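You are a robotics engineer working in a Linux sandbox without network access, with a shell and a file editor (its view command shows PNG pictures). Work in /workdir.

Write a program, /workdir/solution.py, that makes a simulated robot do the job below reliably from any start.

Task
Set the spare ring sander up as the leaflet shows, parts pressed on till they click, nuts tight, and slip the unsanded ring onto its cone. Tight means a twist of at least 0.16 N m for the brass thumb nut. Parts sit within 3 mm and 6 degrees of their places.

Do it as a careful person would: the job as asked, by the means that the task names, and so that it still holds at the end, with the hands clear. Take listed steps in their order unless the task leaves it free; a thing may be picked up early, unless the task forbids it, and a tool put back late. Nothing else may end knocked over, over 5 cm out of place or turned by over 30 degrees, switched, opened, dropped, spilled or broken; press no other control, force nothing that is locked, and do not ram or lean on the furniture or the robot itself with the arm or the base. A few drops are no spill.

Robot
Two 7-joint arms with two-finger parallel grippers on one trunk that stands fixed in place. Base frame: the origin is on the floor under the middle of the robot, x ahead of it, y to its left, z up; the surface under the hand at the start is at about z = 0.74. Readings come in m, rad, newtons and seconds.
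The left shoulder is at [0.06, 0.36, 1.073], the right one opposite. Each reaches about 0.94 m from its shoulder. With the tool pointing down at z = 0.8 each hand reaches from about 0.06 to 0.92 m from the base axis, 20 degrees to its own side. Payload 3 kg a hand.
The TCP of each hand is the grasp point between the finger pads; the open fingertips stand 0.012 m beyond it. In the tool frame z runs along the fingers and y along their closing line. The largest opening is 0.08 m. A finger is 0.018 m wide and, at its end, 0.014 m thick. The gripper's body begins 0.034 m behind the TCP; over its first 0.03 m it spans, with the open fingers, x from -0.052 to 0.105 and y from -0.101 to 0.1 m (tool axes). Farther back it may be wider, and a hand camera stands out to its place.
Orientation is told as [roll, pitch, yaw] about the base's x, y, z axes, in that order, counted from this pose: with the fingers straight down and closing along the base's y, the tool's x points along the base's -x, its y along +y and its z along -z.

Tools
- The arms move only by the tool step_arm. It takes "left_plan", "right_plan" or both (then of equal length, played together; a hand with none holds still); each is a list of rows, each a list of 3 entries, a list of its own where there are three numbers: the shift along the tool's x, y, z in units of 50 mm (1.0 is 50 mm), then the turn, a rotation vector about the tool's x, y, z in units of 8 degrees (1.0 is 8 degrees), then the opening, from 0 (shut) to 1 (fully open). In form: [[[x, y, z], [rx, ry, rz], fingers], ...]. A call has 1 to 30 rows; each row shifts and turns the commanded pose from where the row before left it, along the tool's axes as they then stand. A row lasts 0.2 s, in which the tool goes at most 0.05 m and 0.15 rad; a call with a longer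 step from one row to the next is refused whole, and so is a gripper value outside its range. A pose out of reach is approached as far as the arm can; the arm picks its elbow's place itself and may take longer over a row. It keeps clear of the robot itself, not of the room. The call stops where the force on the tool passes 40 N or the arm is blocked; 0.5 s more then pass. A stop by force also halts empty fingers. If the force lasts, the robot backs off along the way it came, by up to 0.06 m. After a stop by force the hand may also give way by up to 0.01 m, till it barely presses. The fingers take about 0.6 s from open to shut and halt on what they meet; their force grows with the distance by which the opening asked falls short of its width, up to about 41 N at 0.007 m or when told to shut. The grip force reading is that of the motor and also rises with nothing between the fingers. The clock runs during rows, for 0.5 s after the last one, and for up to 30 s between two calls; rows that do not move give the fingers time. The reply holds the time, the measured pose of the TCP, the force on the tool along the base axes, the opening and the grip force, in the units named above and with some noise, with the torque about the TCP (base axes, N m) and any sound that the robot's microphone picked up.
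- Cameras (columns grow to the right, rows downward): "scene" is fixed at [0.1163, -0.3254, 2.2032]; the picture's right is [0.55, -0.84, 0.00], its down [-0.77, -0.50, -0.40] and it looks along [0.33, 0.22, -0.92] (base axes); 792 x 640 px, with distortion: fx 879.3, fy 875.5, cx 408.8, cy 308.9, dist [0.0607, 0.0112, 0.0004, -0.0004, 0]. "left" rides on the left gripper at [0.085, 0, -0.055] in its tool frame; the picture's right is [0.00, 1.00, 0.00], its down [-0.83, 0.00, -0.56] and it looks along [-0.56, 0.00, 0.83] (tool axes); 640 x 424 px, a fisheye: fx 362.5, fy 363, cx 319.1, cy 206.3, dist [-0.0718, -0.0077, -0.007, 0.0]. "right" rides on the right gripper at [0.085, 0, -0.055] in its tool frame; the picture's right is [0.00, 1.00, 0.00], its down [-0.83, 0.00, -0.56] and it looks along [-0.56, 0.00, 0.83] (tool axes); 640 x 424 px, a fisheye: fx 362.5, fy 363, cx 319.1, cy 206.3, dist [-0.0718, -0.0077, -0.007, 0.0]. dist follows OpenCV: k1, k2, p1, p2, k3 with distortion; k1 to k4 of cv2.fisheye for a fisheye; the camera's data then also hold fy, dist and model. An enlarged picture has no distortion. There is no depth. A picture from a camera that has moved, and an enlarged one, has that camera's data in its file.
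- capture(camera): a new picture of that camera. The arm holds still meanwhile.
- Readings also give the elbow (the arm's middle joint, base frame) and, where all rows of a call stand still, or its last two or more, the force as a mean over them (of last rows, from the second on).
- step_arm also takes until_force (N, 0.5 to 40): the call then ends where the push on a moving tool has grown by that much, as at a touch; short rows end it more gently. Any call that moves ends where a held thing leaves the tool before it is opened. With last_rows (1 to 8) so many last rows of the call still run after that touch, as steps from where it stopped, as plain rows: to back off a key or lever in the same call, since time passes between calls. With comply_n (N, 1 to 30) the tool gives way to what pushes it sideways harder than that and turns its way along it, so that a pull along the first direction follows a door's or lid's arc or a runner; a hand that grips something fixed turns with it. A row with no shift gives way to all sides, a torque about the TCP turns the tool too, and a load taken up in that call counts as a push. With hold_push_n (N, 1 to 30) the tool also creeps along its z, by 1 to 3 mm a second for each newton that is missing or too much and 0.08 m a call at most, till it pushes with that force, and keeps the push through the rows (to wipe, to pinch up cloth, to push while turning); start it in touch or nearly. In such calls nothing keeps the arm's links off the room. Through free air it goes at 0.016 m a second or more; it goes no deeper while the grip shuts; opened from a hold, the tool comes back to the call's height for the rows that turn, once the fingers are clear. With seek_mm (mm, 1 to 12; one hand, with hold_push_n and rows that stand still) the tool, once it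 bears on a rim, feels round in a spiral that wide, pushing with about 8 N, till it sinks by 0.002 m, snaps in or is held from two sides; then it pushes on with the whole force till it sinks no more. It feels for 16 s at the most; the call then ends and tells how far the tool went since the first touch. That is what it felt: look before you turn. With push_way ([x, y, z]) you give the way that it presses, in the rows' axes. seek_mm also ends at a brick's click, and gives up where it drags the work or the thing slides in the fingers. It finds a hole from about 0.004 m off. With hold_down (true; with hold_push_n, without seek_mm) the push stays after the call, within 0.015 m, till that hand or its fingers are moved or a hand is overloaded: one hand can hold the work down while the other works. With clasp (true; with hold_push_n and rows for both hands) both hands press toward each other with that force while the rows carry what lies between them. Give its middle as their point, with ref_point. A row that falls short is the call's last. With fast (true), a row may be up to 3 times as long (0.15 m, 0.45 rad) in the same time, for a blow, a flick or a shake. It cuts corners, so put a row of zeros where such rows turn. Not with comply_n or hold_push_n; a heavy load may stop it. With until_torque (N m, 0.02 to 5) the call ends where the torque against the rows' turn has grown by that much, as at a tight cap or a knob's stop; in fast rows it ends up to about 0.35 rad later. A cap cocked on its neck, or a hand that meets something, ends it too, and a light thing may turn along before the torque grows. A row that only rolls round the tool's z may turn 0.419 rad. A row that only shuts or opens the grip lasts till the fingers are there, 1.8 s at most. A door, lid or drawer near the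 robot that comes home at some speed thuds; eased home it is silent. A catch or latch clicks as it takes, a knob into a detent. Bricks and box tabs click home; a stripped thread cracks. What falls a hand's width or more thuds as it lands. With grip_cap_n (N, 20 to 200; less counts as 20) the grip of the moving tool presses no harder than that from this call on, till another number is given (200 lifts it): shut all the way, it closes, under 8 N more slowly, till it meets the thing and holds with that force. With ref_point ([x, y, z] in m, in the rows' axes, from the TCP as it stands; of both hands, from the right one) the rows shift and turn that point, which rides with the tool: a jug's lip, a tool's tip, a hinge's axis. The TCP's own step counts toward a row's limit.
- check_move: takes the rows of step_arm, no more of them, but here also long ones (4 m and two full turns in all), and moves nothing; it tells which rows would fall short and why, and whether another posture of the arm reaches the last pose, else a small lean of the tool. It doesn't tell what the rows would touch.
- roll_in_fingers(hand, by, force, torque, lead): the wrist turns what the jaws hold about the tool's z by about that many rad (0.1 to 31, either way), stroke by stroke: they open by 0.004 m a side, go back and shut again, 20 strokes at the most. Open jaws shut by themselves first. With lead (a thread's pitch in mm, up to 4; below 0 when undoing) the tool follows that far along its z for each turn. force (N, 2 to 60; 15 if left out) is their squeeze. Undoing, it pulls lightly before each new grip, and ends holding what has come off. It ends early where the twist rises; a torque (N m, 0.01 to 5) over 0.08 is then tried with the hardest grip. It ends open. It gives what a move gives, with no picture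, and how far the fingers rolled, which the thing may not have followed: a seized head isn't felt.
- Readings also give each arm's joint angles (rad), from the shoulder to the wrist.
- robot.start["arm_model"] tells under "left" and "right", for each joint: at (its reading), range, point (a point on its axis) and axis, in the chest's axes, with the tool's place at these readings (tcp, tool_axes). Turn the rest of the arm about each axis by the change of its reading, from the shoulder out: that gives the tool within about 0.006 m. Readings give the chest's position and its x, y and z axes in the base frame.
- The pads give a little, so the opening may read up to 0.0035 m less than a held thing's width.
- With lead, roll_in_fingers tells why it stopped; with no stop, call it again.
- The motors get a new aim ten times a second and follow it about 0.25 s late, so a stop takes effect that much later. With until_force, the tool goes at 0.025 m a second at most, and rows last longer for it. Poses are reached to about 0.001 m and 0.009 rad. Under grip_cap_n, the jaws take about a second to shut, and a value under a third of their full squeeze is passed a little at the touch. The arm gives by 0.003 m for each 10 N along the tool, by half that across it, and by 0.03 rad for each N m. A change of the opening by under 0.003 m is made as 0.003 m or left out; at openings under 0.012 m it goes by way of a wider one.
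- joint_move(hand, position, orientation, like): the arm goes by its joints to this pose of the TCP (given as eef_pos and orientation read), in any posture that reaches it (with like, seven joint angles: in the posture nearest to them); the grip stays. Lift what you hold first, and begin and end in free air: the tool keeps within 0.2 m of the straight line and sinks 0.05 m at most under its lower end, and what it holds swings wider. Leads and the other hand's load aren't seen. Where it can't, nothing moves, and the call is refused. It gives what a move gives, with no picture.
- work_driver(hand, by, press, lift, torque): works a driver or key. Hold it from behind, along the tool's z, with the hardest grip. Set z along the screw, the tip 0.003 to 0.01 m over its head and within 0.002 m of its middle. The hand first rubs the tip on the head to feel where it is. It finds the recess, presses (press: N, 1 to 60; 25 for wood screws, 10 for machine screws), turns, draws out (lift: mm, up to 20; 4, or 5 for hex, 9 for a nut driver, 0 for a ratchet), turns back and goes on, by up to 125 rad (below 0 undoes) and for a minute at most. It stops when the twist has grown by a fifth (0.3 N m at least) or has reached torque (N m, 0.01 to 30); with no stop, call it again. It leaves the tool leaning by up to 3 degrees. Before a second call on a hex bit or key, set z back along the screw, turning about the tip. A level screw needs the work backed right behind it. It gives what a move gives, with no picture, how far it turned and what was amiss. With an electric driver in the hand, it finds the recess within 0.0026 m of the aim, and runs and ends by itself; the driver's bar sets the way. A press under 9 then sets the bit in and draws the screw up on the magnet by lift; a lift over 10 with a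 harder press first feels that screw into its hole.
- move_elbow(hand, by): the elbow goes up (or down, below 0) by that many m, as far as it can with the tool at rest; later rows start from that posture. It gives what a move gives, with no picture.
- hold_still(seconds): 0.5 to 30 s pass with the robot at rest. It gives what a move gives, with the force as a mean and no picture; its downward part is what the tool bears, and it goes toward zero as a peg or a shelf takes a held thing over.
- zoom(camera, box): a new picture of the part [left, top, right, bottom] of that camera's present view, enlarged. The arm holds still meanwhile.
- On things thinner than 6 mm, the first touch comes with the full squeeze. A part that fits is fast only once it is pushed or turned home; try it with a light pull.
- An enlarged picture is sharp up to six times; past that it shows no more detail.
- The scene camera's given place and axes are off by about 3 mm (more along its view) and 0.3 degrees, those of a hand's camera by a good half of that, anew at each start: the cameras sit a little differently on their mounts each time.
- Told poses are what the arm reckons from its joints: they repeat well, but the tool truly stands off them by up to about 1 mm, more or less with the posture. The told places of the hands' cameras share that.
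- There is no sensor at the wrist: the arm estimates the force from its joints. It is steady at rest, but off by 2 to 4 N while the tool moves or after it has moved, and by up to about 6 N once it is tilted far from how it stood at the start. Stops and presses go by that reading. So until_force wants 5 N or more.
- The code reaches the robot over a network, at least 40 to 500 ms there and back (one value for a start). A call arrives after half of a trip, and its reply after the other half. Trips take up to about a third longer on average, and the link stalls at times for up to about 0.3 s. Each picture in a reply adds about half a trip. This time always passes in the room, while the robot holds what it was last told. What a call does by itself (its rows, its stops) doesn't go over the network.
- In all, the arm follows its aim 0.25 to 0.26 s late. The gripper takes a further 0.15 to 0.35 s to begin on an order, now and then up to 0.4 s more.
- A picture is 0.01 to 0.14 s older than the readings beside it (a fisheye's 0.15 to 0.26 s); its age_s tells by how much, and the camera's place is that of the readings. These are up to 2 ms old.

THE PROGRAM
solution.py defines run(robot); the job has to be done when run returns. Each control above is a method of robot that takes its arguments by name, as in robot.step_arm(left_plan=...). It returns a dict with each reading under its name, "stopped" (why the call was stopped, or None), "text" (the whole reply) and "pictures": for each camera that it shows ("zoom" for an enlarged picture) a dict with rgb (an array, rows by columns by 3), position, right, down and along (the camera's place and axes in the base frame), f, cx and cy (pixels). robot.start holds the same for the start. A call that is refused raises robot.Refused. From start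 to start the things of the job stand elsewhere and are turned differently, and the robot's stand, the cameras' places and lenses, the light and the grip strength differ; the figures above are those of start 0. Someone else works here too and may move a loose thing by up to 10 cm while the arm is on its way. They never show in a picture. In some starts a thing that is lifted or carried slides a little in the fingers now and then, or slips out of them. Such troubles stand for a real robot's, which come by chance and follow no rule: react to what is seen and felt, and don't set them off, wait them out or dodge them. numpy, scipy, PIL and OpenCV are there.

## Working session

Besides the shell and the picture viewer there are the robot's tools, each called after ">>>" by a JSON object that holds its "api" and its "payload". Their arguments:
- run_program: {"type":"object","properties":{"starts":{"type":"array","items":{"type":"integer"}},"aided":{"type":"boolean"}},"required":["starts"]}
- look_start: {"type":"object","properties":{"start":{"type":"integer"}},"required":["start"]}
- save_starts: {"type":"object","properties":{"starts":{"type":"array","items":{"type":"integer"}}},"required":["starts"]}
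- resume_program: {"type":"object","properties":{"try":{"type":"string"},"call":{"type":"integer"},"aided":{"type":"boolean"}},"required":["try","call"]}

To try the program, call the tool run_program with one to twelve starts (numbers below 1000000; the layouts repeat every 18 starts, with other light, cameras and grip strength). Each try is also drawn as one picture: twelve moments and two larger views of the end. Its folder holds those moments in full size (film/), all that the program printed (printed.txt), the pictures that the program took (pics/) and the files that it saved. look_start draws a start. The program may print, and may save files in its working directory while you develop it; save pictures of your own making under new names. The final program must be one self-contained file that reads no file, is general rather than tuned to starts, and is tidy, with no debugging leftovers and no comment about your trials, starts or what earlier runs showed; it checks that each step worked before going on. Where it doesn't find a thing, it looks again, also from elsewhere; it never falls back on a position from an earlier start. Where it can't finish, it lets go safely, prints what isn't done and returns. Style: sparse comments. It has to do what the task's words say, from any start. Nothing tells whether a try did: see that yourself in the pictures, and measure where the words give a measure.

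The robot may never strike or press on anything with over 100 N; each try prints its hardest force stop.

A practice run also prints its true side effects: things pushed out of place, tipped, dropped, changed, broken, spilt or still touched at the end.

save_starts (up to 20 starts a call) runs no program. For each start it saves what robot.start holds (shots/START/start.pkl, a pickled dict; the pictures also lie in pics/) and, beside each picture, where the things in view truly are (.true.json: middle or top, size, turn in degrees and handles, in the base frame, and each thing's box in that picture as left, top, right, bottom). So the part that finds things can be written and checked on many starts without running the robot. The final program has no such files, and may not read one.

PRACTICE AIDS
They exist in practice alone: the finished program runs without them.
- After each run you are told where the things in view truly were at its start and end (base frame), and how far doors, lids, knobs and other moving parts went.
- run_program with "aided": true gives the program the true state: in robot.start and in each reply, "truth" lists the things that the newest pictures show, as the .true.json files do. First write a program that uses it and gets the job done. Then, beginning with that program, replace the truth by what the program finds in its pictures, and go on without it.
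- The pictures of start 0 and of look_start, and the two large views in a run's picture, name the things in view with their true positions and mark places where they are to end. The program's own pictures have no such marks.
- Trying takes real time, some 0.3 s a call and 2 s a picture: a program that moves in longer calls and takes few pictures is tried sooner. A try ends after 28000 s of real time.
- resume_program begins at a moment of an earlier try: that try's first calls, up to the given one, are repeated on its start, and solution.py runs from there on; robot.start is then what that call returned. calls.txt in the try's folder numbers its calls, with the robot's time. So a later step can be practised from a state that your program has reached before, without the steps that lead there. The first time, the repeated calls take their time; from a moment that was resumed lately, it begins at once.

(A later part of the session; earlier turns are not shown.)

```bash
cd /workdir; cat src/c_vision.py src/d_arm.py
```

```text
# ---------------------------------------------------------------- pictures

CAMERA = pose((0.085, 0, -0.055), np.c_[Y, (-0.8267, 0, -0.5627), (-0.5627, 0, 0.8267)])
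RAY_STEPS = np.geomspace(0.0006, 0.2, 34)


class Picture:
    def __init__(self, data):
        self.rgb = np.asarray(data['rgb'], np.float32)
        self.told = pose(data['position'], Rotation.from_matrix(
            np.c_[data['right'], data['down'], data['along']]).as_matrix())
        self.focal = np.array([data['f'], data.get('fy', data['f'])])
        self.centre = np.array([data['cx'], data['cy']])
        self.fisheye = data['dist'] if data.get('model') == 'fisheye' else None
        self.frame = self.told
        self.hiders = []

    def project(self, points):
        """Pixels of points given in the camera's axes."""
        flat, depth = points[..., :2], points[..., 2:]
        if self.fisheye is None:
            return flat / np.maximum(depth, 1e-4) * self.focal + self.centre
        angle = np.arctan2(length(flat, axis=-1, keepdims=True), depth)
        angle = np.minimum(angle, 1.2)
        bent = angle * (1 + sum(k * angle ** (2 * i + 2) for i, k in enumerate(self.fisheye)))
        return unit(flat) * bent * self.focal + self.centre

    def pixels(self, points):
        return self.project(apply(inverse(self.frame), points))

    def holds(self, pixels, margin=3):
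        return ((pixels > margin) & (pixels < np.array(self.rgb.shape[1::-1]) - 1 - margin)).all(-1)

    def colours(self, pixels, image=None):
        pixels = pixels.astype(np.float32)
        return cv2.remap(self.rgb if image is None else image, pixels[..., 0], pixels[..., 1],
                         cv2.INTER_LINEAR, borderMode=cv2.BORDER_REPLICATE)

    def likeness(self, colour):
        """How much each pixel looks like that colour, from 0 to 1."""
        light = np.log(cv2.GaussianBlur(self.rgb, (0, 0), 0.8) + 6)
        tints = np.dstack([light.mean(2), light[..., 0] - light[..., 1], light[..., 2] - light[..., 1]])
        warmth = tints[..., 1] - tints[..., 2]
        low, high = np.percentile(warmth, (65, 95))
        wood = np.median(tints[(warmth >= low) & (warmth <= high)], axis=0)
        return (1 / (1 + (((tints - wood - colour[0]) / colour[1]) ** 2).sum(2) ** 2 / 4)).astype(np.float32)

    def uncovered(self, solids):
        """1 at the pixels that none of the solids covers."""
        free = np.ones(self.rgb.shape[:2], np.float32)
        for shapes, frame in [*solids, *self.hiders]:
            points = apply(inverse(self.frame) @ frame, skin(shapes, 5 * MM))
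            pixels = self.project(points)
            shown = self.holds(pixels, -60) & (points[:, 2] > 0.01)
            for pixel, span in zip(pixels[shown], length(points[shown], axis=1)):
                cv2.circle(free, pixel.astype(int).tolist(), int(1 + 4 * MM * self.focal[0] / span), 0, -1)
        return free


def spot(views, half, low, high, yaws, cell=3 * MM):
    """Patches of that half size on the level plane between two corners: (score, place, yaw), best first.
    `views` are (picture, likeness, uncovered)."""
    rim = 12 * MM
    pad = int(length(half + rim) / cell) + 1
    xs, ys = (np.arange(-pad, (high[k] - low[k]) / cell + pad) * cell + low[k] for k in (0, 1))
    grid = np.stack(np.broadcast_arrays(xs[:, None], ys, low[2]), -1)
    met, seen = np.zeros((2, *grid.shape[:2]), np.float32)
    for picture, likeness, free in views:
        pixels = picture.pixels(grid)
        steep = unit(picture.frame[:3, 3] - grid)[..., 2]
        weight = picture.holds(pixels) * picture.colours(pixels, free) * steep ** 4
        met, seen = met + weight * picture.colours(pixels, likeness), seen + weight
    share = (met / (seen + 0.02)).astype(np.float32)
    around = np.stack(np.meshgrid(*[np.arange(-pad, pad + 1) * cell] * 2, indexing='ij'), -1)
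    scores = []
    for yaw in yaws:
        beyond = (np.abs(around @ turn(Z * yaw)[:2, :2]) - half).max(-1)
        inside, outside = beyond < 0, (beyond > cell) & (beyond < rim + cell)
        scores.append(cv2.filter2D(share, -1, inside / inside.sum() - outside / outside.sum())[pad:-pad, pad:-pad])
    best = np.max(scores, axis=0)
    size = 2 * int(max(half) / cell) + 5
    peaks = np.argwhere((best >= cv2.dilate(best, np.ones((size, size)))) & (best > 0.12))
    found = [(best[i, j], grid[i + pad, j + pad], yaws[np.argmax([score[i, j] for score in scores])]) for i, j in peaks]
    return sorted(found, key=lambda each: -each[0])


def label_upright(picture, frame):
    """The capacitor's frame, turned so that its print, if in view, stands upright on the -x face."""
    def print_shown(frame):
        if unit(picture.frame[:3, 3] - frame[:3, 3]) @ frame[:3, 0] > -0.3:
            return 0
        face = np.stack(np.broadcast_arrays(-13, np.linspace(-11, 11, 60), np.linspace(6.5, 10.5, 8)[:, None]), -1) * MM
        upper, lower = (np.log(picture.colours(picture.pixels(apply(frame, face * (1, 1, s)))).mean(2) + 6).std()
                        for s in (1, -1))
        return upper - 2 * lower

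    options = [frame @ pose(axes=turn(axis * np.pi)) for axis in (0 * X, X, Y, Z)]
    best = max(options, key=print_shown)
    return best if print_shown(best) > 0.1 else frame


def in_view(points, eye, solids, margin):
    """Which points no solid hides from `eye`."""
    rays = points[:, None] + unit(eye - points)[:, None] * RAY_STEPS[:, None]
    before = RAY_STEPS < length(eye - points, axis=1)[:, None]
    clear = np.ones(len(points), bool)
    for shapes, frame in solids:
        blocked = distance(shapes, frame, rays, 0.002) < np.minimum(margin, 0.1 * RAY_STEPS - 0.0002)
        clear &= ~(blocked & before).any(1)
    return clear


class Sight:
    """A solid in a picture; `place` gives its frame and the camera's from the unknowns of a fit."""

    def __init__(self, picture, shapes, place, hiders=(), step=1.5 * MM):
        self.picture, self.shapes, self.place, self.step = picture, shapes, place, step
        self.hiders = [*hiders, *picture.hiders]

    def edges(self, frame, camera):
        eye = (inverse(frame) @ camera)[:3, 3]
        found = [shape.edges(eye, self.step) for shape in self.shapes if shape.seen]
        points, tangents = (np.vstack(each) for each in zip(*found))
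        keep = self.picture.holds(self.picture.project(apply(inverse(camera) @ frame, points)))
        keep[keep] = in_view(points[keep], eye, [(self.shapes, np.eye(4))], -0.00015)
        keep[keep] = in_view(apply(frame, points[keep]), camera[:3, 3], self.hiders, 0.001)
        self.keep = keep  #DEV
        return points[keep], tangents[keep]

    def measure(self, unknowns, spread):
        """For each edge point: its motion per unknown, and the offsets (m) and strengths of edges near it."""
        def pixels(points, values):
            frame, camera = self.place(values)
            return self.picture.project(apply(inverse(camera) @ frame, points))

        frame, camera = self.place(unknowns)
        points, tangents = self.edges(frame, camera)
        if not len(points):
            return np.zeros((0, len(unknowns))), np.zeros((0, 6)), np.zeros((0, 6)), np.zeros(0)
        at = pixels(points, unknowns)
        along = unit(pixels(points + 1e-4 * tangents, unknowns) - at)
        across = along[:, ::-1] * (1, -1)
        pixel = length(apply(frame, points) - camera[:3, 3], axis=1) / self.picture.focal[0]
        motion = np.zeros((len(points), len(unknowns)))
        for k in np.flatnonzero(spread):
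            moved = pixels(points, unknowns + 1e-5 * (np.arange(len(unknowns)) == k)) - at
            motion[:, k] = (moved * across).sum(1) * pixel / 1e-5
        reach = int(np.clip(2.5 * np.median(length(motion * spread, axis=1) / pixel), 12, 200))
        steps = np.arange(-reach, reach + 1)
        strips = sum(self.picture.colours((at + side * along)[:, None] + steps[:, None] * across[:, None])
                     for side in (-3, -1.5, 0, 1.5, 3)) / 5
        strips = cv2.GaussianBlur(np.sqrt(strips + 8) * 16, (7, 1), 1.0)
        change = (strips[:, 2:] - strips[:, :-2]) / 2
        grey = change.mean(2)
        slope = np.sqrt(grey ** 2 + 3 * ((change - grey[..., None]) ** 2).sum(2))
        before, here, after = slope[:, :-2], slope[:, 1:-1], slope[:, 2:]
        peaks = np.where((here > before) & (here >= after), here ** 2 / (here ** 2 + 4), 0)
        offsets = steps[2:-2] + 0.5 * (after - before) / np.maximum(2 * here - before - after, 1e-6)
        best = np.argsort(-peaks * (1 - 0.3 * np.abs(steps[2:-2]) / reach), axis=1)[:, :6]
        offsets, peaks = (np.take_along_axis(each, best, 1) for each in (offsets, peaks))
        return motion, np.clip(offsets, -reach, reach) * pixel[:, None], peaks, pixel


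def fit(sights, sigma, rounds=3):
    """The unknowns that lay the solids' edges on those of the pictures, and the share of edges met."""
    sigma = np.array(sigma, float)
    free = sigma > 0
    unknowns, spread = np.zeros(len(sigma)), sigma
    for stage in range(rounds + 2):
        motion, offsets, strengths, pixel = (
            np.concatenate(each) for each in zip(*(sight.measure(unknowns, spread) for sight in sights)))
        if len(motion) < 12:
            return unknowns, 0.0
        wander = np.median(length(motion * spread, axis=1))
        step = np.zeros(len(sigma))
        if stage < rounds:
            some = np.linspace(0, len(motion) - 1, min(len(motion), 250)).astype(int)
            for narrow in (1, 0.4):
                slack = np.maximum(0.2 * wander * narrow, pixel[some])[:, None]
                trials = step + np.r_[np.zeros((1, len(sigma))), RANDOM.normal(size=(900, len(sigma)))] * spread * narrow
                miss = ((trials @ motion[some].T)[..., None] - offsets[some]).astype(np.float32) / slack
                met = (strengths[some] / (1 + miss * miss)).max(2).mean(1)
                odd = (((unknowns + trials)[:, free] / sigma[free]) ** 2).sum(1)
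                step = trials[np.argmax(met - 0.004 * odd)]
        slack = np.maximum(0.12 * MM, 1.2 * pixel)
        for loose in np.geomspace(max(1, 0.2 * wander / np.median(slack)), 1, 5):
            miss = offsets - (motion @ step)[:, None]
            trust = strengths / (1 + (miss / (loose * slack[:, None])) ** 2) ** 2
            pick = trust.argmax(1)[:, None]
            miss, trust = (np.take_along_axis(each, pick, 1)[:, 0] for each in (miss, trust))
            weight = trust / (loose * slack) ** 2 * min(1, 40 * len(sights) / len(miss))
            rows = motion[:, free]
            step[free] += np.linalg.solve(rows.T * weight @ rows + np.diag(sigma[free] ** -2.0),
                                          rows.T @ (weight * miss) - (unknowns + step)[free] / sigma[free] ** 2)
        unknowns, spread = unknowns + step, spread * 0.4
    miss = (offsets - (motion @ step)[:, None]) / np.maximum(0.35 * MM, 1.5 * pixel)[:, None]
    return unknowns, float((strengths * (np.abs(miss) < 1)).max(1).mean())


def locate(pictures, shapes, frame, sigma, axes=np.eye(3), hiders=(), step=1.5 * MM, rounds=3):
    """Fits a solid near `frame`; sigma gives its freedom in mm and degrees along and about `axes`."""
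    about = pose(frame[:3, 3], axes)
    rest = inverse(about) @ frame

    def sight(picture):
        return Sight(picture, shapes, lambda six: (about @ nudge(six) @ rest, picture.frame), hiders, step)

    six, share = fit([sight(picture) for picture in pictures], np.array(sigma) * np.repeat([MM, DEG], 3), rounds)
    return about @ nudge(six) @ rest, share


# ---------------------------------------------------------------- arms

UPPER_ARM, FOREARM, FOREARM_SLANT = 0.3266, 0.3928, 12.1 * DEG
FULL_GAP = 0.08


class Trouble(Exception):
    """A step has not worked."""


def posture(side, hands):
    """Wrist and elbow with the elbow up, and the least room (rad, or 2 cm of reach) left to a limit of the arm."""
    way, shoulder = hands[..., :3, 2], np.array([0.06, 0.36 * side, 1.073])
    wrist = flange = hands[..., :3, 3] - 0.207 * way
    for _ in range(5):
        span = length(wrist - shoulder, axis=-1, keepdims=True)
        ahead = (wrist - shoulder) / span
        up = unit(Z - ahead * ahead[..., 2:])
        bend = np.arccos(np.clip((span ** 2 + FOREARM ** 2 - UPPER_ARM ** 2) / (2 * span * FOREARM), -1, 1))
        fore = ahead * np.cos(bend + FOREARM_SLANT) - up * np.sin(bend + FOREARM_SLANT)
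        out = unit(fore - way * (fore * way).sum(-1, keepdims=True))
        wrist = flange - 0.088 * out
    elbow = wrist - FOREARM * (ahead * np.cos(bend) - up * np.sin(bend))
    twist = np.arccos(np.clip((unit(np.cross(way, fore)) * np.cross(ahead, up)).sum(-1), -1, 1))
    pitch = np.arccos(np.clip((fore * way).sum(-1), -1, 1))
    back = -hands[..., :3, 0]
    roll = side * np.arctan2((np.cross(back, out) * way).sum(-1), (back * out).sum(-1))
    roll = (roll + 0.785 + np.pi) % (2 * np.pi) - np.pi
    stretch = (UPPER_ARM + FOREARM - length(wrist - shoulder, axis=-1)) / 0.02
    return wrist, elbow, np.min([stretch, 2.0 - twist, pitch - 0.2, 3.0 - pitch, 2.8 - np.abs(roll)], axis=0)


def leaning(yaw, tilt):
    return turn(Z * yaw) @ DOWN @ turn(Y * tilt)


def glide(start, end, long_way=False, stride=0.04):
    """Poses from one to the other on a straight line, the lean and the yaw changing evenly."""
    leans = [swing(-Z, frame[:3, 2]) for frame in (start, end)]
    yaws = [turn_of(turn(-lean) @ frame[:3, :3] @ DOWN)[2] for lean, frame in zip(leans, (start, end))]
    spin = (yaws[1] - yaws[0] + np.pi) % (2 * np.pi) - np.pi
    spin -= long_way * np.sign(spin) * 2 * np.pi
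    shift = end[:3, 3] - start[:3, 3]
    count = int(max(length(shift) / stride, np.hypot(spin, length(leans[1] - leans[0])) / 0.12)) + 1
    share = np.arange(1, count + 1)[:, None] / count
    axes = turn(leans[0] + share * (leans[1] - leans[0])) @ turn(Z * (yaws[0] + share * spin)) @ DOWN
    return pose(start[:3, 3] + share * shift, axes)


def apart(one, other):
    """Distance and angle between two frames."""
    return length(one[:3, 3] - other[:3, 3]), length(turn_of(one[:3, :3].T @ other[:3, :3]))


class Arm:
    def __init__(self, robot, name):
        self.robot, self.name, self.side = robot, name, 1 if name == 'left' else -1
        self.lens = Picture(robot.start['pictures'][name])
        self.eye, self.gap, self.clicks = CAMERA, FULL_GAP, 0
        self.load, self.grip, self.width = None, None, 0
        self.read(robot.start)

    def read(self, reply):
        axes = Rotation.from_euler('xyz', reply[self.name + '_orientation']).as_matrix() @ DOWN
        self.pose = pose(reply[self.name + '_eef_pos'], axes)
        self.opening, self.force = reply[self.name + '_opening'], np.array(reply[self.name + '_ft_force'])
        self.clicks += any('heard' in line and 'snap' in line for line in reply['text'].splitlines())
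        trace(self, reply)  #DEV
        if self.load and self.opening < 0.4 * self.width:
            self.load.hint, self.load = self.pose[:3, 3], None
            raise Trouble('it slipped out of the fingers')
        return reply['stopped']

    def follow(self, poses, pace=0.048, rest=0, **options):
        """Moves through the poses at `pace` a row; gives the reason if it was stopped."""
        rows, here = [], self.pose
        for there in [*poses, *[None] * rest]:
            there = here if there is None else there
            shift, spin = there[:3, 3] - here[:3, 3], turn_of(here[:3, :3].T @ there[:3, :3])
            count = int(max(length(shift) / pace, length(spin) / 0.148)) + 1
            for k in range(count):
                step = shift @ here[:3, :3] @ turn(spin * k / count) / count
                rows.append([(step / 0.05).tolist(), (spin / count / (8 * DEG)).tolist(), self.gap / FULL_GAP])
            here = there
        for first in range(0, len(rows), 30):
            stopped = self.read(self.robot.step_arm(**{self.name + '_plan': rows[first:first + 30]}, **options))
            if stopped:
                return stopped
        return None

    def move(self, poses, pace=0.048, **options):
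        stopped = self.follow(poses, pace, **options)
        if stopped:
            raise Trouble(f'the {self.name} arm was stopped: {stopped}')

    def settle(self, goal):
        for _ in range(3):
            shift, angle = apart(self.pose, goal)
            log('settle', round(shift / MM, 2), round(angle / DEG, 2))  #DEV
            if shift < 0.3 * MM and angle < 0.3 * DEG:
                return
            self.move([goal], 0.02, rest=1)

    def set_gap(self, gap, **options):
        self.gap = min(gap, FULL_GAP)
        self.follow([], rest=1, **options)

    def advance(self, way, travel, force, pace):
        """Goes along `way` until something resists with `force` or clicks; gives how far it got."""
        start, unloaded, clicks = self.pose, self.force, self.clicks
        gone = 0.0
        for _ in range(6):
            push = max(0, (unloaded - self.force) @ way)
            stopped = self.follow([shifted(start, way * travel)], pace, rest=2, until_force=max(6, force - push))
            before, gone = gone, (self.pose - start)[:3, 3] @ way
            log('advance', round(gone / MM, 1), 'of', round(travel / MM, 1), 'push', round((unloaded - self.force) @ way, 1), stopped)  #DEV
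            if not stopped or self.clicks > clicks or (unloaded - self.force) @ way > 0.7 * force or gone - before < MM:
                break
        return gone

    def picture(self, reply, key):
        picture = Picture(reply['pictures'][key])
        picture.hand = picture.told @ inverse(CAMERA)
        picture.frame = picture.hand @ self.eye
        picture.hiders = hand_solids(picture.hand, self.opening)
        trace_picture(self, reply, picture)  #DEV
        return picture

    def capture(self):
        return self.picture(self.robot.capture(camera=self.name), self.name)

    def zoom(self, points, margin=6 * MM):
        """An enlarged picture of these points."""
        points = apply(inverse(self.pose @ self.eye), points)
        size = np.array(self.lens.rgb.shape[1::-1])
        pixels = np.clip(self.lens.project(points), 0, size)
        low, high = pixels.min(0), pixels.max(0)
        half = np.clip((high - low).max() / 2 + margin * self.lens.focal[0] / length(points.mean(0)), 40, 170)
        middle = np.clip((low + high) / 2, half, size - half).astype(int)
        box = np.r_[middle - int(half), middle + int(half)].tolist()
        return self.picture(self.robot.zoom(camera=self.name, box=box), 'zoom')

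    def calibrate(self):
        """Finds how the camera sits on the hand, from the edges of the finger pads."""
        sights = []
        for gap in (0.024, FULL_GAP):
            self.set_gap(gap)
            self.follow([], rest=1)
            lines = pad_lines(self.opening)
            points = apply(self.pose, np.vstack(lines[0].chains))
            for group in (points,) if gap < FULL_GAP else np.split(points.reshape(-1, 2, 2, 3), 2, axis=1):
                picture = self.zoom(group.reshape(-1, 3))
                picture.hiders = []
                sights.append(Sight(picture, lines, lambda six: (np.eye(4), CAMERA @ nudge(six)), step=0.7 * MM))
        six, share = fit(sights, [1.3 * MM] * 3 + [0.17 * DEG] * 3)
        log('eye', self.name, np.round(six * 1000, 1), round(share, 2))  #DEV
        if share > 0.5:
            self.eye = CAMERA @ nudge(six)
```

```bash
cd /workdir; cat src/e_plan.py src/z_dev.py; cat dev/tool.py dev/t11.py
```

```text
# ---------------------------------------------------------------- planning

class Part:
    def __init__(self, seat):
        self.seat, self.kind = seat, seat.kind
        self.frame = self.hint = self.goal = None
        self.fast = False

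    def points(self):
        return apply(self.frame, self.kind.points)


class Bench:
    """What stands where, and the ways through it."""

    def __init__(self):
        self.motor, self.leaflets = pose((0, 0, 0.74)), None
        self.parts = [Part(seat) for seat in SEATS]

    @property
    def level(self):
        return self.motor[2, 3]

    def solids(self, but=None, fixed=(*MOTOR, *RACK, *KEEP_OFF)):
        if self.leaflets is None:
            return []
        parts = [(part.kind.shapes, part.frame) for part in self.parts if part.frame is not None and part is not but]
        return [(fixed, self.motor), *((LEAFLET, frame) for frame in self.leaflets), *parts]

    def room(self, points, radii, solids, within=0.02):
        nearest = np.minimum(points[..., 2] - self.level, within)
        for shapes, frame in solids:
            nearest = np.minimum(nearest, distance(shapes, frame, points, within))
        return (nearest - radii).min(-1)

    def clearance(self, arm, hands, gap, solids):
        """The room that hand and arm keep at each pose, beyond what they need."""
        wrist, elbow, _ = posture(arm.side, hands)
        links = np.stack([hands[:, :3, 3] - hands[:, :3, 2] * back for back in (0.2, 0.25)]
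                         + [wrist + (elbow - wrist) * share for share in (0, 0.2, 0.4, 0.6)], 1)
        return np.minimum(self.room(apply(hands, hand_points(gap)), HAND_ROOM, solids),
                          self.room(links, 0.068, solids, 0.085))

    def route(self, arm, goal):
        """Poses that take the hand and its load to `goal` by the lowest free way."""
        solids, start = self.solids(), arm.pose
        gap = arm.opening if arm.load else max(arm.gap, arm.opening)

        def clearance(hands):
            room = self.clearance(arm, hands, gap, solids)
            if arm.load:
                room = np.minimum(room, self.room(apply(hands @ inverse(arm.grip), arm.load.kind.points), 2 * MM, solids))
            return room

        def above(end, height, draw):
            home = unit((np.array([0.06, 0.36 * arm.side, 0]) - end[:3, 3]) * (1, 1, 0))
            return shifted(end, Z * max(0, height - end[2, 3]) + home * draw)

        ends = np.array([start, goal])
        end_room, end_reach = clearance(ends), posture(arm.side, ends)[2].min()
        vias = [[]] + [[above(start, height, draws[0]), above(goal, height, draws[1])]
                       for draws in ((0, 0), (0.06, 0), (0, 0.06), (0.1, 0.1), (0.22, 0.22))
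                       for height in self.level + np.array([0.08, 0.13, 0.19, 0.26, 0.32, 0.4])]
        for via in vias:
            for long_way in (False, True):
                corners = [start, *via, goal]
                legs = [(*pair, long_way and k == len(via) // 2) for k, pair in enumerate(zip(corners, corners[1:]))]
                hands = np.vstack([glide(*leg, stride=0.015) for leg in legs])
                if posture(arm.side, hands)[2].min() < min(0, end_reach - 0.05):
                    continue
                away = length(hands[:, None, :3, 3] - ends[:, :3, 3], axis=-1)
                needed = np.minimum(10 * MM, (end_room + 0.15 * away).min(1) - MM)
                if all((clearance(hands[k::4]) >= needed[k::4]).all() for k in (2, 0, 1, 3) if k < len(hands)):
                    moves = [glide(*leg) for leg in legs if sum(apart(*leg[:2])) > 1e-4]
                    return [hand for move in moves for hand in (*move, move[-1])] or [goal]
        raise Trouble('no free way for the hand')

    def viewpoint(self, arm, points, but=None, axes=None, unlike=None, span=None):
        """The cost and pose of a good view of the points, with the hand in `axes` if given; `unlike` is an eye
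        to keep away from."""
        middle = points.mean(0)
        span = span or max(0.14, 2.5 * length(points - middle, axis=1).max())
        points = points[::len(points) // 40 + 1]
        if axes is None:
            aims = [(0, 0, 1)]
            axes = [leaning(yaw * DEG, tilt * DEG) for yaw in range(0, 360, 30) for tilt in (-20, 0, 17, 34, 50)]
        else:
            aims, axes = [(u, v, 1) for u in (0, -0.35, 0.35) for v in (0, -0.2, -0.36, 0.2)], [axes]
        options = [(pose(middle - each @ apply(CAMERA, unit(np.array([aim])) * span * far)[0], each),
                    2 * (far - 1) + 0.5 * length(aim[:2])) for each in axes for aim in aims for far in (1, 1.3, 1.7)]
        hands, costs = (np.array(each) for each in zip(*options))
        eyes = (hands @ CAMERA)[:, :3, 3]
        costs += 2 * (1 - unit(eyes - middle)[:, 2]) + 2 * length(hands[:, :3, 3] - arm.pose[:3, 3], axis=1)
        costs += 0.3 * length(turn_of(arm.pose[:3, :3].T @ hands[:, :3, :3]), axis=1)
        if unlike is not None:
            costs += 10 * np.maximum(0, 0.5 - length(swing(unit(eyes - middle), unit(unlike - middle)), axis=1))
        costs[posture(arm.side, hands)[2] < 0.2] = np.inf
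        best = np.inf, None
        for k in np.argsort(costs):
            if costs[k] >= best[0]:
                break
            if self.clearance(arm, hands[k:k + 1], FULL_GAP, self.solids())[0] > 10 * MM:
                hiders = self.solids(but) + hand_solids(hands[k], FULL_GAP)
                cost = costs[k] + 6 * (1 - in_view(points, eyes[k], hiders, 0).mean())
                best = min(best, (cost, hands[k]), key=lambda each: each[0])
        return best

    def free_spots(self, part, near):
        """Places on the bench with room round them, those on the way between the points `near` first."""
        grid = np.array([(x, y, 0) for x in np.arange(-0.34, 0.1, 0.03) for y in np.arange(-0.46, 0.47, 0.03)])
        grid = apply(self.motor, grid)
        size = length(part.kind.points, axis=1).max()
        room = np.min([distance(shapes, frame, grid + Z * height, 0.2) for shapes, frame in self.solids(part)
                       for height in (0.005, 0.088)], axis=0) - size
        costs = sum(length((grid - point)[:, :2], axis=1) for point in near) - 4 * np.minimum(room, 0.09)
        costs += 3 * np.maximum(0, grid[:, 0] - 0.7) + 3 * np.maximum(0, 0.42 - grid[:, 0])
        spots = []
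        for k in np.argsort(costs):
            if room[k] > 0.03 and all(length(grid[k] - spot) > 0.1 for spot in spots):
                spots.append(grid[k])
        return spots[:8]


class Choices:
    """What each grip costs an arm with the part at each of `frames`; clashes are looked for only when needed."""

    def __init__(self, bench, arm, part, frames, seated=False, extra=0.0, held=False):
        self.bench, self.arm, self.part, self.frames, self.seated = bench, arm, part, frames, seated
        kind = part.kind
        self.grips, self.widths = (arm.grip[None], [arm.width]) if held else (kind.grips, kind.widths)
        lean = np.arccos(np.clip(-frames[:, 2, :3] @ self.grips[:, :3, 2].T, -1, 1))
        self.costs = np.full(lean.shape, np.inf)
        rows, columns = np.nonzero(lean < 64 * DEG)
        hands = frames[rows] @ self.grips[columns]
        low = np.minimum((hands[:, 2] @ HAND_CORNERS.T).min(1) - 5 * MM, (hands[:, 2] @ PAD_CORNERS.T).min(1) - MM)
        reach = posture(arm.side, hands)[2]
        costs = 1.5 * lean[rows, columns] ** 2 + 3 * np.maximum(0, 0.6 - reach) + (0 if held else kind.costs[columns] / 2)
        self.costs[rows, columns] = np.where((low > bench.level) & (reach > 0.15), costs, np.inf)
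        self.costs += np.reshape(extra, (-1, 1))
        self.best, self.exits = self.costs.min(0), {}

    def confirm(self, grip):
        """Whether the grip's best frame is known to be free; if not, it is looked into."""
        row = self.costs[:, grip].argmin()
        if (row, grip) in self.exits:
            return True
        room, self.exits[row, grip] = self.way_out(self.frames[row], self.grips[grip], self.widths[grip])
        self.costs[row, grip] += max(0, 1 - room / (3 * MM)) ** 2 if room > 0 else np.inf
        self.best[grip] = self.costs[:, grip].min()
        return False

    def way_out(self, frame, grip, width):
        """The room left at the grip and on the best way from it, and the poses of that way."""
        bench, arm, kind, seat = self.bench, self.arm, self.part.kind, self.part.seat
        hand, others = frame @ grip, bench.solids(self.part)
        everything = [*others, (kind.shapes, frame)]
        if bench.room(apply(hand, hand_points(width + SPARE)), HAND_ROOM, everything, 6 * MM) <= 0:
            return 0, None
        room = np.inf
        if self.seated:
            way = bench.motor[:3, :3] @ seat.way
            hands = shifted(hand, np.linspace(0, seat.depth + 14 * MM, 6)[:, None] * way)
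            room = bench.clearance(arm, hands, width, others).min() * (posture(arm.side, hands)[2].min() > 0.1)
        back = -hand[:3, 2]
        for out in (Z, back, unit(back * (1, 1, 0) + 0.2 * Z)) if room > 0 else ():
            hands = shifted(hand, np.r_[[0 * Z], Z * 0.01 + np.linspace(0, 0.05, 5)[:, None] * out])
            free = min(room, bench.clearance(arm, hands, width + SPARE, everything).min())
            if free > 0 and posture(arm.side, hands)[2].min() > 0 and (
                    self.seated or bench.room(apply(hands[1:] @ inverse(grip), kind.points), MM, others).min() > 0):
                return free, hands[[0, 1, -1]]
        return 0, None

    def chosen(self, grip):
        row = self.costs[:, grip].argmin()
        return self.frames[row], self.exits[row, grip]


class Move:
    """One carry: the arm, its grip, the way out from the part, the part's next frame and the way out from that."""

    def __init__(self, cost, take, put, grip):
        self.cost, self.arm, self.seated, self.width = cost, put.arm, put.seated, put.widths[grip]
        self.grip, self.source = put.grips[grip], take.chosen(grip)[1]
        self.frame, self.target = put.chosen(grip)


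def pair_up(take, put, limit=np.inf):
    """The cheapest carry between two sets of choices, or None."""
    while True:
        costs = take.best + put.best
        grip = costs.argmin()
        if costs[grip] >= limit:
            return None
        if take.confirm(grip) and put.confirm(grip):
            return Move(costs[grip], take, put, grip)


def resting_frames(kind, rest, place):
    twins = pose(axes=turn(HALF_TURNS if kind.round else [FLAT]))
    return np.vstack([pose(place, turn(Z * yaw * DEG)) @ rest @ twins for yaw in range(0, 360, 30)])


def plan(bench, arms, part):
    """The next carry for a part: to its seat if one grip serves both ends, else to a better place on the bench."""
    kind, seat = part.kind, part.seat
    goals = bench.motor @ seat.frame @ kind.twins
    extra = np.zeros(len(goals))
    if kind.reverse is not None:
        goals, extra = np.r_[goals, goals @ pose(axes=turn(kind.reverse))], np.r_[extra, extra + 3]
    fits = [Choices(bench, arm, part, goals, True, extra + 0.5 * k) for k, arm in enumerate(arms)]
    takes = [Choices(bench, arm, part, part.frame @ kind.twins) for arm in arms]

    def best_of(takes, puts):
        best = None
        for take, put in zip(takes, puts):
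            best = pair_up(take, put, best.cost if best else 12) or best
        return best

    direct = best_of(takes, fits)
    if direct:
        return direct
    spots = bench.free_spots(part, [part.frame[:3, 3], goals[0, :3, 3]])
    for rest in kind.rests:
        for place in spots:
            frames = resting_frames(kind, rest, place)
            puts = [Choices(bench, arm, part, frames, extra=0.5 * k) for k, arm in enumerate(arms)]
            for _ in range(4):
                move = best_of(takes, puts)
                if not move:
                    break
                if rest is not kind.rests[0] or any(
                        pair_up(Choices(bench, fit.arm, part, move.frame @ kind.twins), fit, 3) for fit in fits):
                    return move
                for put in puts:
                    put.costs[np.abs(frames - move.frame).max((1, 2)) < 1e-6] = np.inf
                    put.best = put.costs.min(0)
    raise Trouble('no grip will do')


def log(*words):  #DEV
    pass  #DEV
import sys, json, glob, os, time, pickle
import numpy as np, cv2
np.set_printoptions(precision=2, suppress=True, linewidth=170)
def build(parts='abcdefgh'):
    return ''.join(open(f).read() for f in sorted(glob.glob('/workdir/src/?_*.py')) if os.path.basename(f)[0] in parts)
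open('/workdir/dev/sol.py','w').write(build())
sys.path.insert(0,'/workdir/dev')
from sol import *
def load(path, eye=None):
    if '*' in path: path=sorted(glob.glob(path))[0][:-4]
    d=json.load(open(path+'.json')); d['rgb']=cv2.imread(path+'.png')[:,:,::-1].copy()
    p=Picture(d); p.name=path.split('/')[-1]
    if eye is not None: p.frame=p.told@nudge(np.array(eye))
    return p
def draw(p, solids, im=None, col=(0,255,0), step=0.0008, hide=True):
    im=np.clip(p.rgb,0,255).astype(np.uint8).copy() if im is None else im
    for sh,T in solids:
        pts,_=Sight(p,sh,None,[s for s in solids if s[0] is not sh] if hide else [],step).edges(T,p.frame)
        for u in p.pixels(apply(T,pts)): im[int(round(u[1])),int(round(u[0]))]=col
    return im
def sheet(ims, cols, out='/tmp/m.png', scale=1):
    ims=[cv2.resize(i,None,fx=scale,fy=scale,interpolation=cv2.INTER_AREA) if scale!=1 else i for i in ims]
    h=max(i.shape[0] for i in ims)+3; w=max(i.shape[1] for i in ims)+3
    W=np.zeros((h*((len(ims)+cols-1)//cols),w*cols,3),np.uint8)
    for k,i in enumerate(ims): W[k//cols*h:k//cols*h+i.shape[0],k%cols*w:k%cols*w+i.shape[1]]=i
    cv2.imwrite(out,W[:,:,::-1])
def crop(p,im,c,r,size=480):
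    u=p.pixels(np.array([c]))[0]; k=r*p.focal[0]/length(c-p.frame[:3,3])
    M=np.array([[size/2/k,0,size/2-u[0]*size/2/k],[0,size/2/k,size/2-u[1]*size/2/k]])
    return cv2.warpAffine(im,M,(size,size),flags=cv2.INTER_LINEAR)
EYE4=[0.0005,-0.0023,0.0007,0.0047,-0.0014,-0.0005]
def p4(n): return load(f'/workdir/runs/004_start0/pics/{n:03d}_zoom', EYE4 if n<56 else None)
def refine(make, dims, dsig, groups, iters=8, slacks=(0.6,0.4,0.3,0.2,0.15,0.12,0.1,0.1), step=1e-3):
    """groups: list of dict(sigma, sights=lambda dims->[Sight]); shared dims"""
    dims=np.array(dims,float); d0=dims.copy(); dsig=np.array(dsig,float); nd=len(dims)
    for g in groups:
        g['sigma']=np.array(g['sigma'],float)
        if 'x' not in g: g['x'],g['q']=fit(g['sights'](dims),g['sigma'])
    for it in range(iters):
        sl=slacks[min(it,len(slacks)-1)]*MM
        n=nd+sum(len(g['x']) for g in groups); H=np.zeros((n,n)); b=np.zeros(n); o=nd; res=[]
        for g in groups:
            m=len(g['x']); idx=np.r_[np.arange(nd),o+np.arange(m)]
            pert=[g['sights'](dims+1e-4*np.eye(nd)[k]) if dsig[k]>0 else None for k in range(nd)]
            for j,s in enumerate(g['sights'](dims)):
                J,off,st,px=s.measure(g['x'],g['sigma']*0.01)
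                if len(J)==0: continue
                fr,cam=s.place(g['x']); eye=(inverse(fr)@cam)[:3,3]
                def E(shapes):
                    f=[sh.edges(eye,s.step) for sh in shapes if sh.seen]
                    return [np.vstack(e) for e in zip(*f)]
                P,Tn=E(s.shapes); pr=lambda P: s.picture.project(apply(inverse(cam)@fr,P))
                at=pr(P[s.keep]); al=unit(pr((P+1e-4*Tn)[s.keep])-at); ac=al[:,::-1]*(1,-1)
                Jd=np.zeros((len(J),nd))
                for k in range(nd):
                    if pert[k] is None: continue
                    P2=E(pert[k][j].shapes)[0]
                    if len(P2)==len(P): Jd[:,k]=np.clip(((pr(P2[s.keep])-at)*ac).sum(1)*px/1e-4,-0.004,0.004)
                sk=np.maximum(sl,px)[:,None]
                tr=st/(1+(off/sk)**2)**2; pick=tr.argmax(1); r=off[np.arange(len(J)),pick]; w=tr.max(1)/(0.3*MM)**2
                A=np.c_[Jd,J]; H[np.ix_(idx,idx)]+=A.T*w@A; b[idx]+=A.T@(w*r); res.append((st*(np.abs(off)<np.maximum(0.2*MM,1.2*px)[:,None])).max(1))
            o+=m
        sg=np.maximum(np.r_[dsig,np.concatenate([g['sigma'] for g in groups])],1e-9); cur=np.r_[dims-d0,np.concatenate([g['x'] for g in groups])]
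        d=np.linalg.solve(H+np.diag(sg**-2.),b-cur/sg**2); dims=dims+d[:nd]; o=nd
        for g in groups: g['x']=g['x']+d[o:o+len(g['x'])]; o+=len(g['x'])
    print('dims',np.round(dims,2).tolist(),'met',np.concatenate(res).mean().round(3))
    return dims
def solid_groups(make, items, sigma, hiders=()):
    gs=[]
    for ps,T in items:
        def sights(d,ps=ps,T=T):
            ab=pose(T[:3,3]); rest=inverse(ab)@T
            return [Sight(p,make(d),(lambda x,p=p:(ab@nudge(x)@rest,p.frame)),hiders,1e-3) for p in ps]
        gs.append(dict(sigma=np.array(sigma)*np.repeat([MM,DEG],3),sights=sights,ps=ps))
    return gs
def show_groups(gs,dims,size=400,k=1.1,r=None,c=None):
    ims=[]
    for g in gs:
        for s in g['sights'](dims):
            T,cam=s.place(g['x']); p=s.picture; old=p.frame; p.frame=cam
            im=np.clip(p.rgb,0,255).astype(np.uint8).copy(); s.step=0.0006
            for u in p.pixels(apply(T,s.edges(T,cam)[0])): im[int(round(u[1])),int(round(u[0]))]=(0,255,0)
            ims.append(im if size is None else crop(p,im,T[:3,3] if c is None else apply(T,np.array([c]))[0],r or s.shapes[0].size*k,size)); p.frame=old
    return ims
def survey(n):
    d=f'/workdir/runs/010_start{n}/pics/'
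    return [load(f[:-4]) for s in ('left','right') for f in sorted(glob.glob(d+f'*_{s}.png'))[1:3]]
def truths(n):
    return json.load(open(f'/workdir/shots/{n%18}/pics/000_scene.true.json'))['things']
FS=[(.737,.05),(.737,-.25),(.787,.1),(.787,-.05),(.787,-.05),(.737,0),(.787,.05),(.737,.05),(.787,.05),(.737,.05),(.787,0),(.787,.1),(.787,0),(.737,-.05),(.737,0),(.737,0),(.737,-.05),(.737,-.05)]
def Fof(n): return pose((*FS[n%18],.74))
def rectify(p,F,z,xr=(-.45,.35),yr=(-.7,.9),res=.002):
    xs=np.arange(xr[1],xr[0],-res); ys=np.arange(yr[1],yr[0],-res)
    G=np.stack(np.broadcast_arrays(xs[:,None]+F[0,3],ys[None]+F[1,3],z),-1)
    u=p.pixels(G.reshape(-1,3)).reshape(*G.shape[:2],2); im=p.colours(u); im[~p.holds(u)]=0
    im=im.clip(0,255).astype(np.uint8)
    for k,x in enumerate(xs):
        if abs(x/.1-round(x/.1))<res/.21: im[k,::6]=(255,255,0) if abs(x)<.01 else (0,255,255)
    for k,y in enumerate(ys):
        if abs(y/.1-round(y/.1))<res/.21: im[::6,k]=(255,255,0) if abs(y)<.01 else (0,255,255)
    return im
from tool import *
import sol
NAMES={'black capacitor':CAPACITOR,'capacitor cover':COVER,'brass thumb nut':NUT,'blue dust pan':PAN}
class FA:
    def __init__(s,side): s.side=side; s.name='LR'[side<0]; s.pose=pose((.33,.56*side,1.12),DOWN); s.load=None; s.gap=s.opening=.08
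def alltruth(n):
    out=[]
    for cam in ('scene','left','right'):
        for t in json.load(open(f'/workdir/shots/{n}/pics/000_{cam}.true.json'))['things']:
            if not any(t['name']==o['name'] and length(np.subtract(t['centre'],o['centre']))<.005 for o in out): out.append(t)
    return out
LEAF={0:(.11,-.3),1:(.11,-.26),2:(.115,-.25),3:(.085,-.33),4:(.087,-.363),5:(.085,-.26),6:(.1,-.37),7:(.1,-.37),8:(.11,-.28),9:(.066,-.374),10:(.09,-.25),11:(.07,-.33),12:(.1,-.35),13:(.09,-.33),14:(.085,-.376),15:(.09,-.27),16:(.1,-.33),17:(.08,-.38)}
def world(n):
    b=Bench(); b.motor=Fof(n); b.leaflets=[b.motor@pose((*LEAF[n],0))]; ts=alltruth(n)
    for p in b.parts:
        if p.seat.pocket is not None: p.frame=b.motor@p.seat.pocket
        else:
            t=next((t for t in ts if NAMES.get(t['name']) is p.kind),None)
            if t is None: continue
            ts.remove(t); R=turn(Z*(t['yaw']+90)*DEG)
            if p.kind is CAPACITOR: R=turn(Z*(t['yaw']-90)*DEG)@turn(Y*np.pi/2)
            p.frame=pose(t['centre'],R)
    return b
def desc(h):
    lean=swing(-Z,h[:3,2]); yaw=turn_of(turn(-lean)@h[:3,:3]@DOWN)[2]
    t=h[:3,:3].T@lean
    return f'{yaw/DEG:.0f}/{t[1]/DEG:.0f}'+(f'/{t[0]/DEG:.0f}' if abs(t[0])>.02 else '')
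if __name__=='__main__':
  for n in map(int,sys.argv[1:]):
    b=world(n); arms=[FA(1),FA(-1)]; out=[]; T0=time.time()
    for p in b.parts:
        if p.frame is None: out.append(p.kind.name+' unknown'); p.frame=b.motor@p.seat.frame; continue
        s=p.kind.name.split()[-1]+':'; t0=time.time()
        try:
            for k in range(4):
                m=plan(b,arms,p); a=m.arm; arms.sort(key=lambda x:x is not a)
                s+=f' {a.name}{desc(m.source[0])}>{desc(m.target[0])}'+('' if m.seated else f'@{(m.frame-b.motor)[:2,3]*100}'.replace(' ',''))+f'({m.cost:.1f})'
                a.gap=a.opening=m.width+SPARE; b.route(a,m.source[-1]); a.pose=m.source[-1]; a.load=p; a.grip=m.grip; a.opening=m.width; p.frame=None
                b.route(a,shifted(m.target[0],p.seat.way*(p.seat.depth+.014)+p.seat.aside) if m.seated else m.target[-1])
                a.load=None; a.pose=m.target[-1]; p.frame=m.frame
                if m.seated: break
        except Trouble as e: s+=f' TROUBLE {e}'; p.frame=b.motor@p.seat.frame; arms[0].load=None; arms[0].pose=pose((.33,.56*arms[0].side,1.12),DOWN)
        if p.kind is NUT: p.frame=shifted(p.frame,-Z*.006)
        out.append(s+(f' [{time.time()-t0:.0f}s]' if time.time()-t0>4 else ''))
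    print(n,f'{time.time()-T0:.0f}s',' | '.join(out),flush=True)
```

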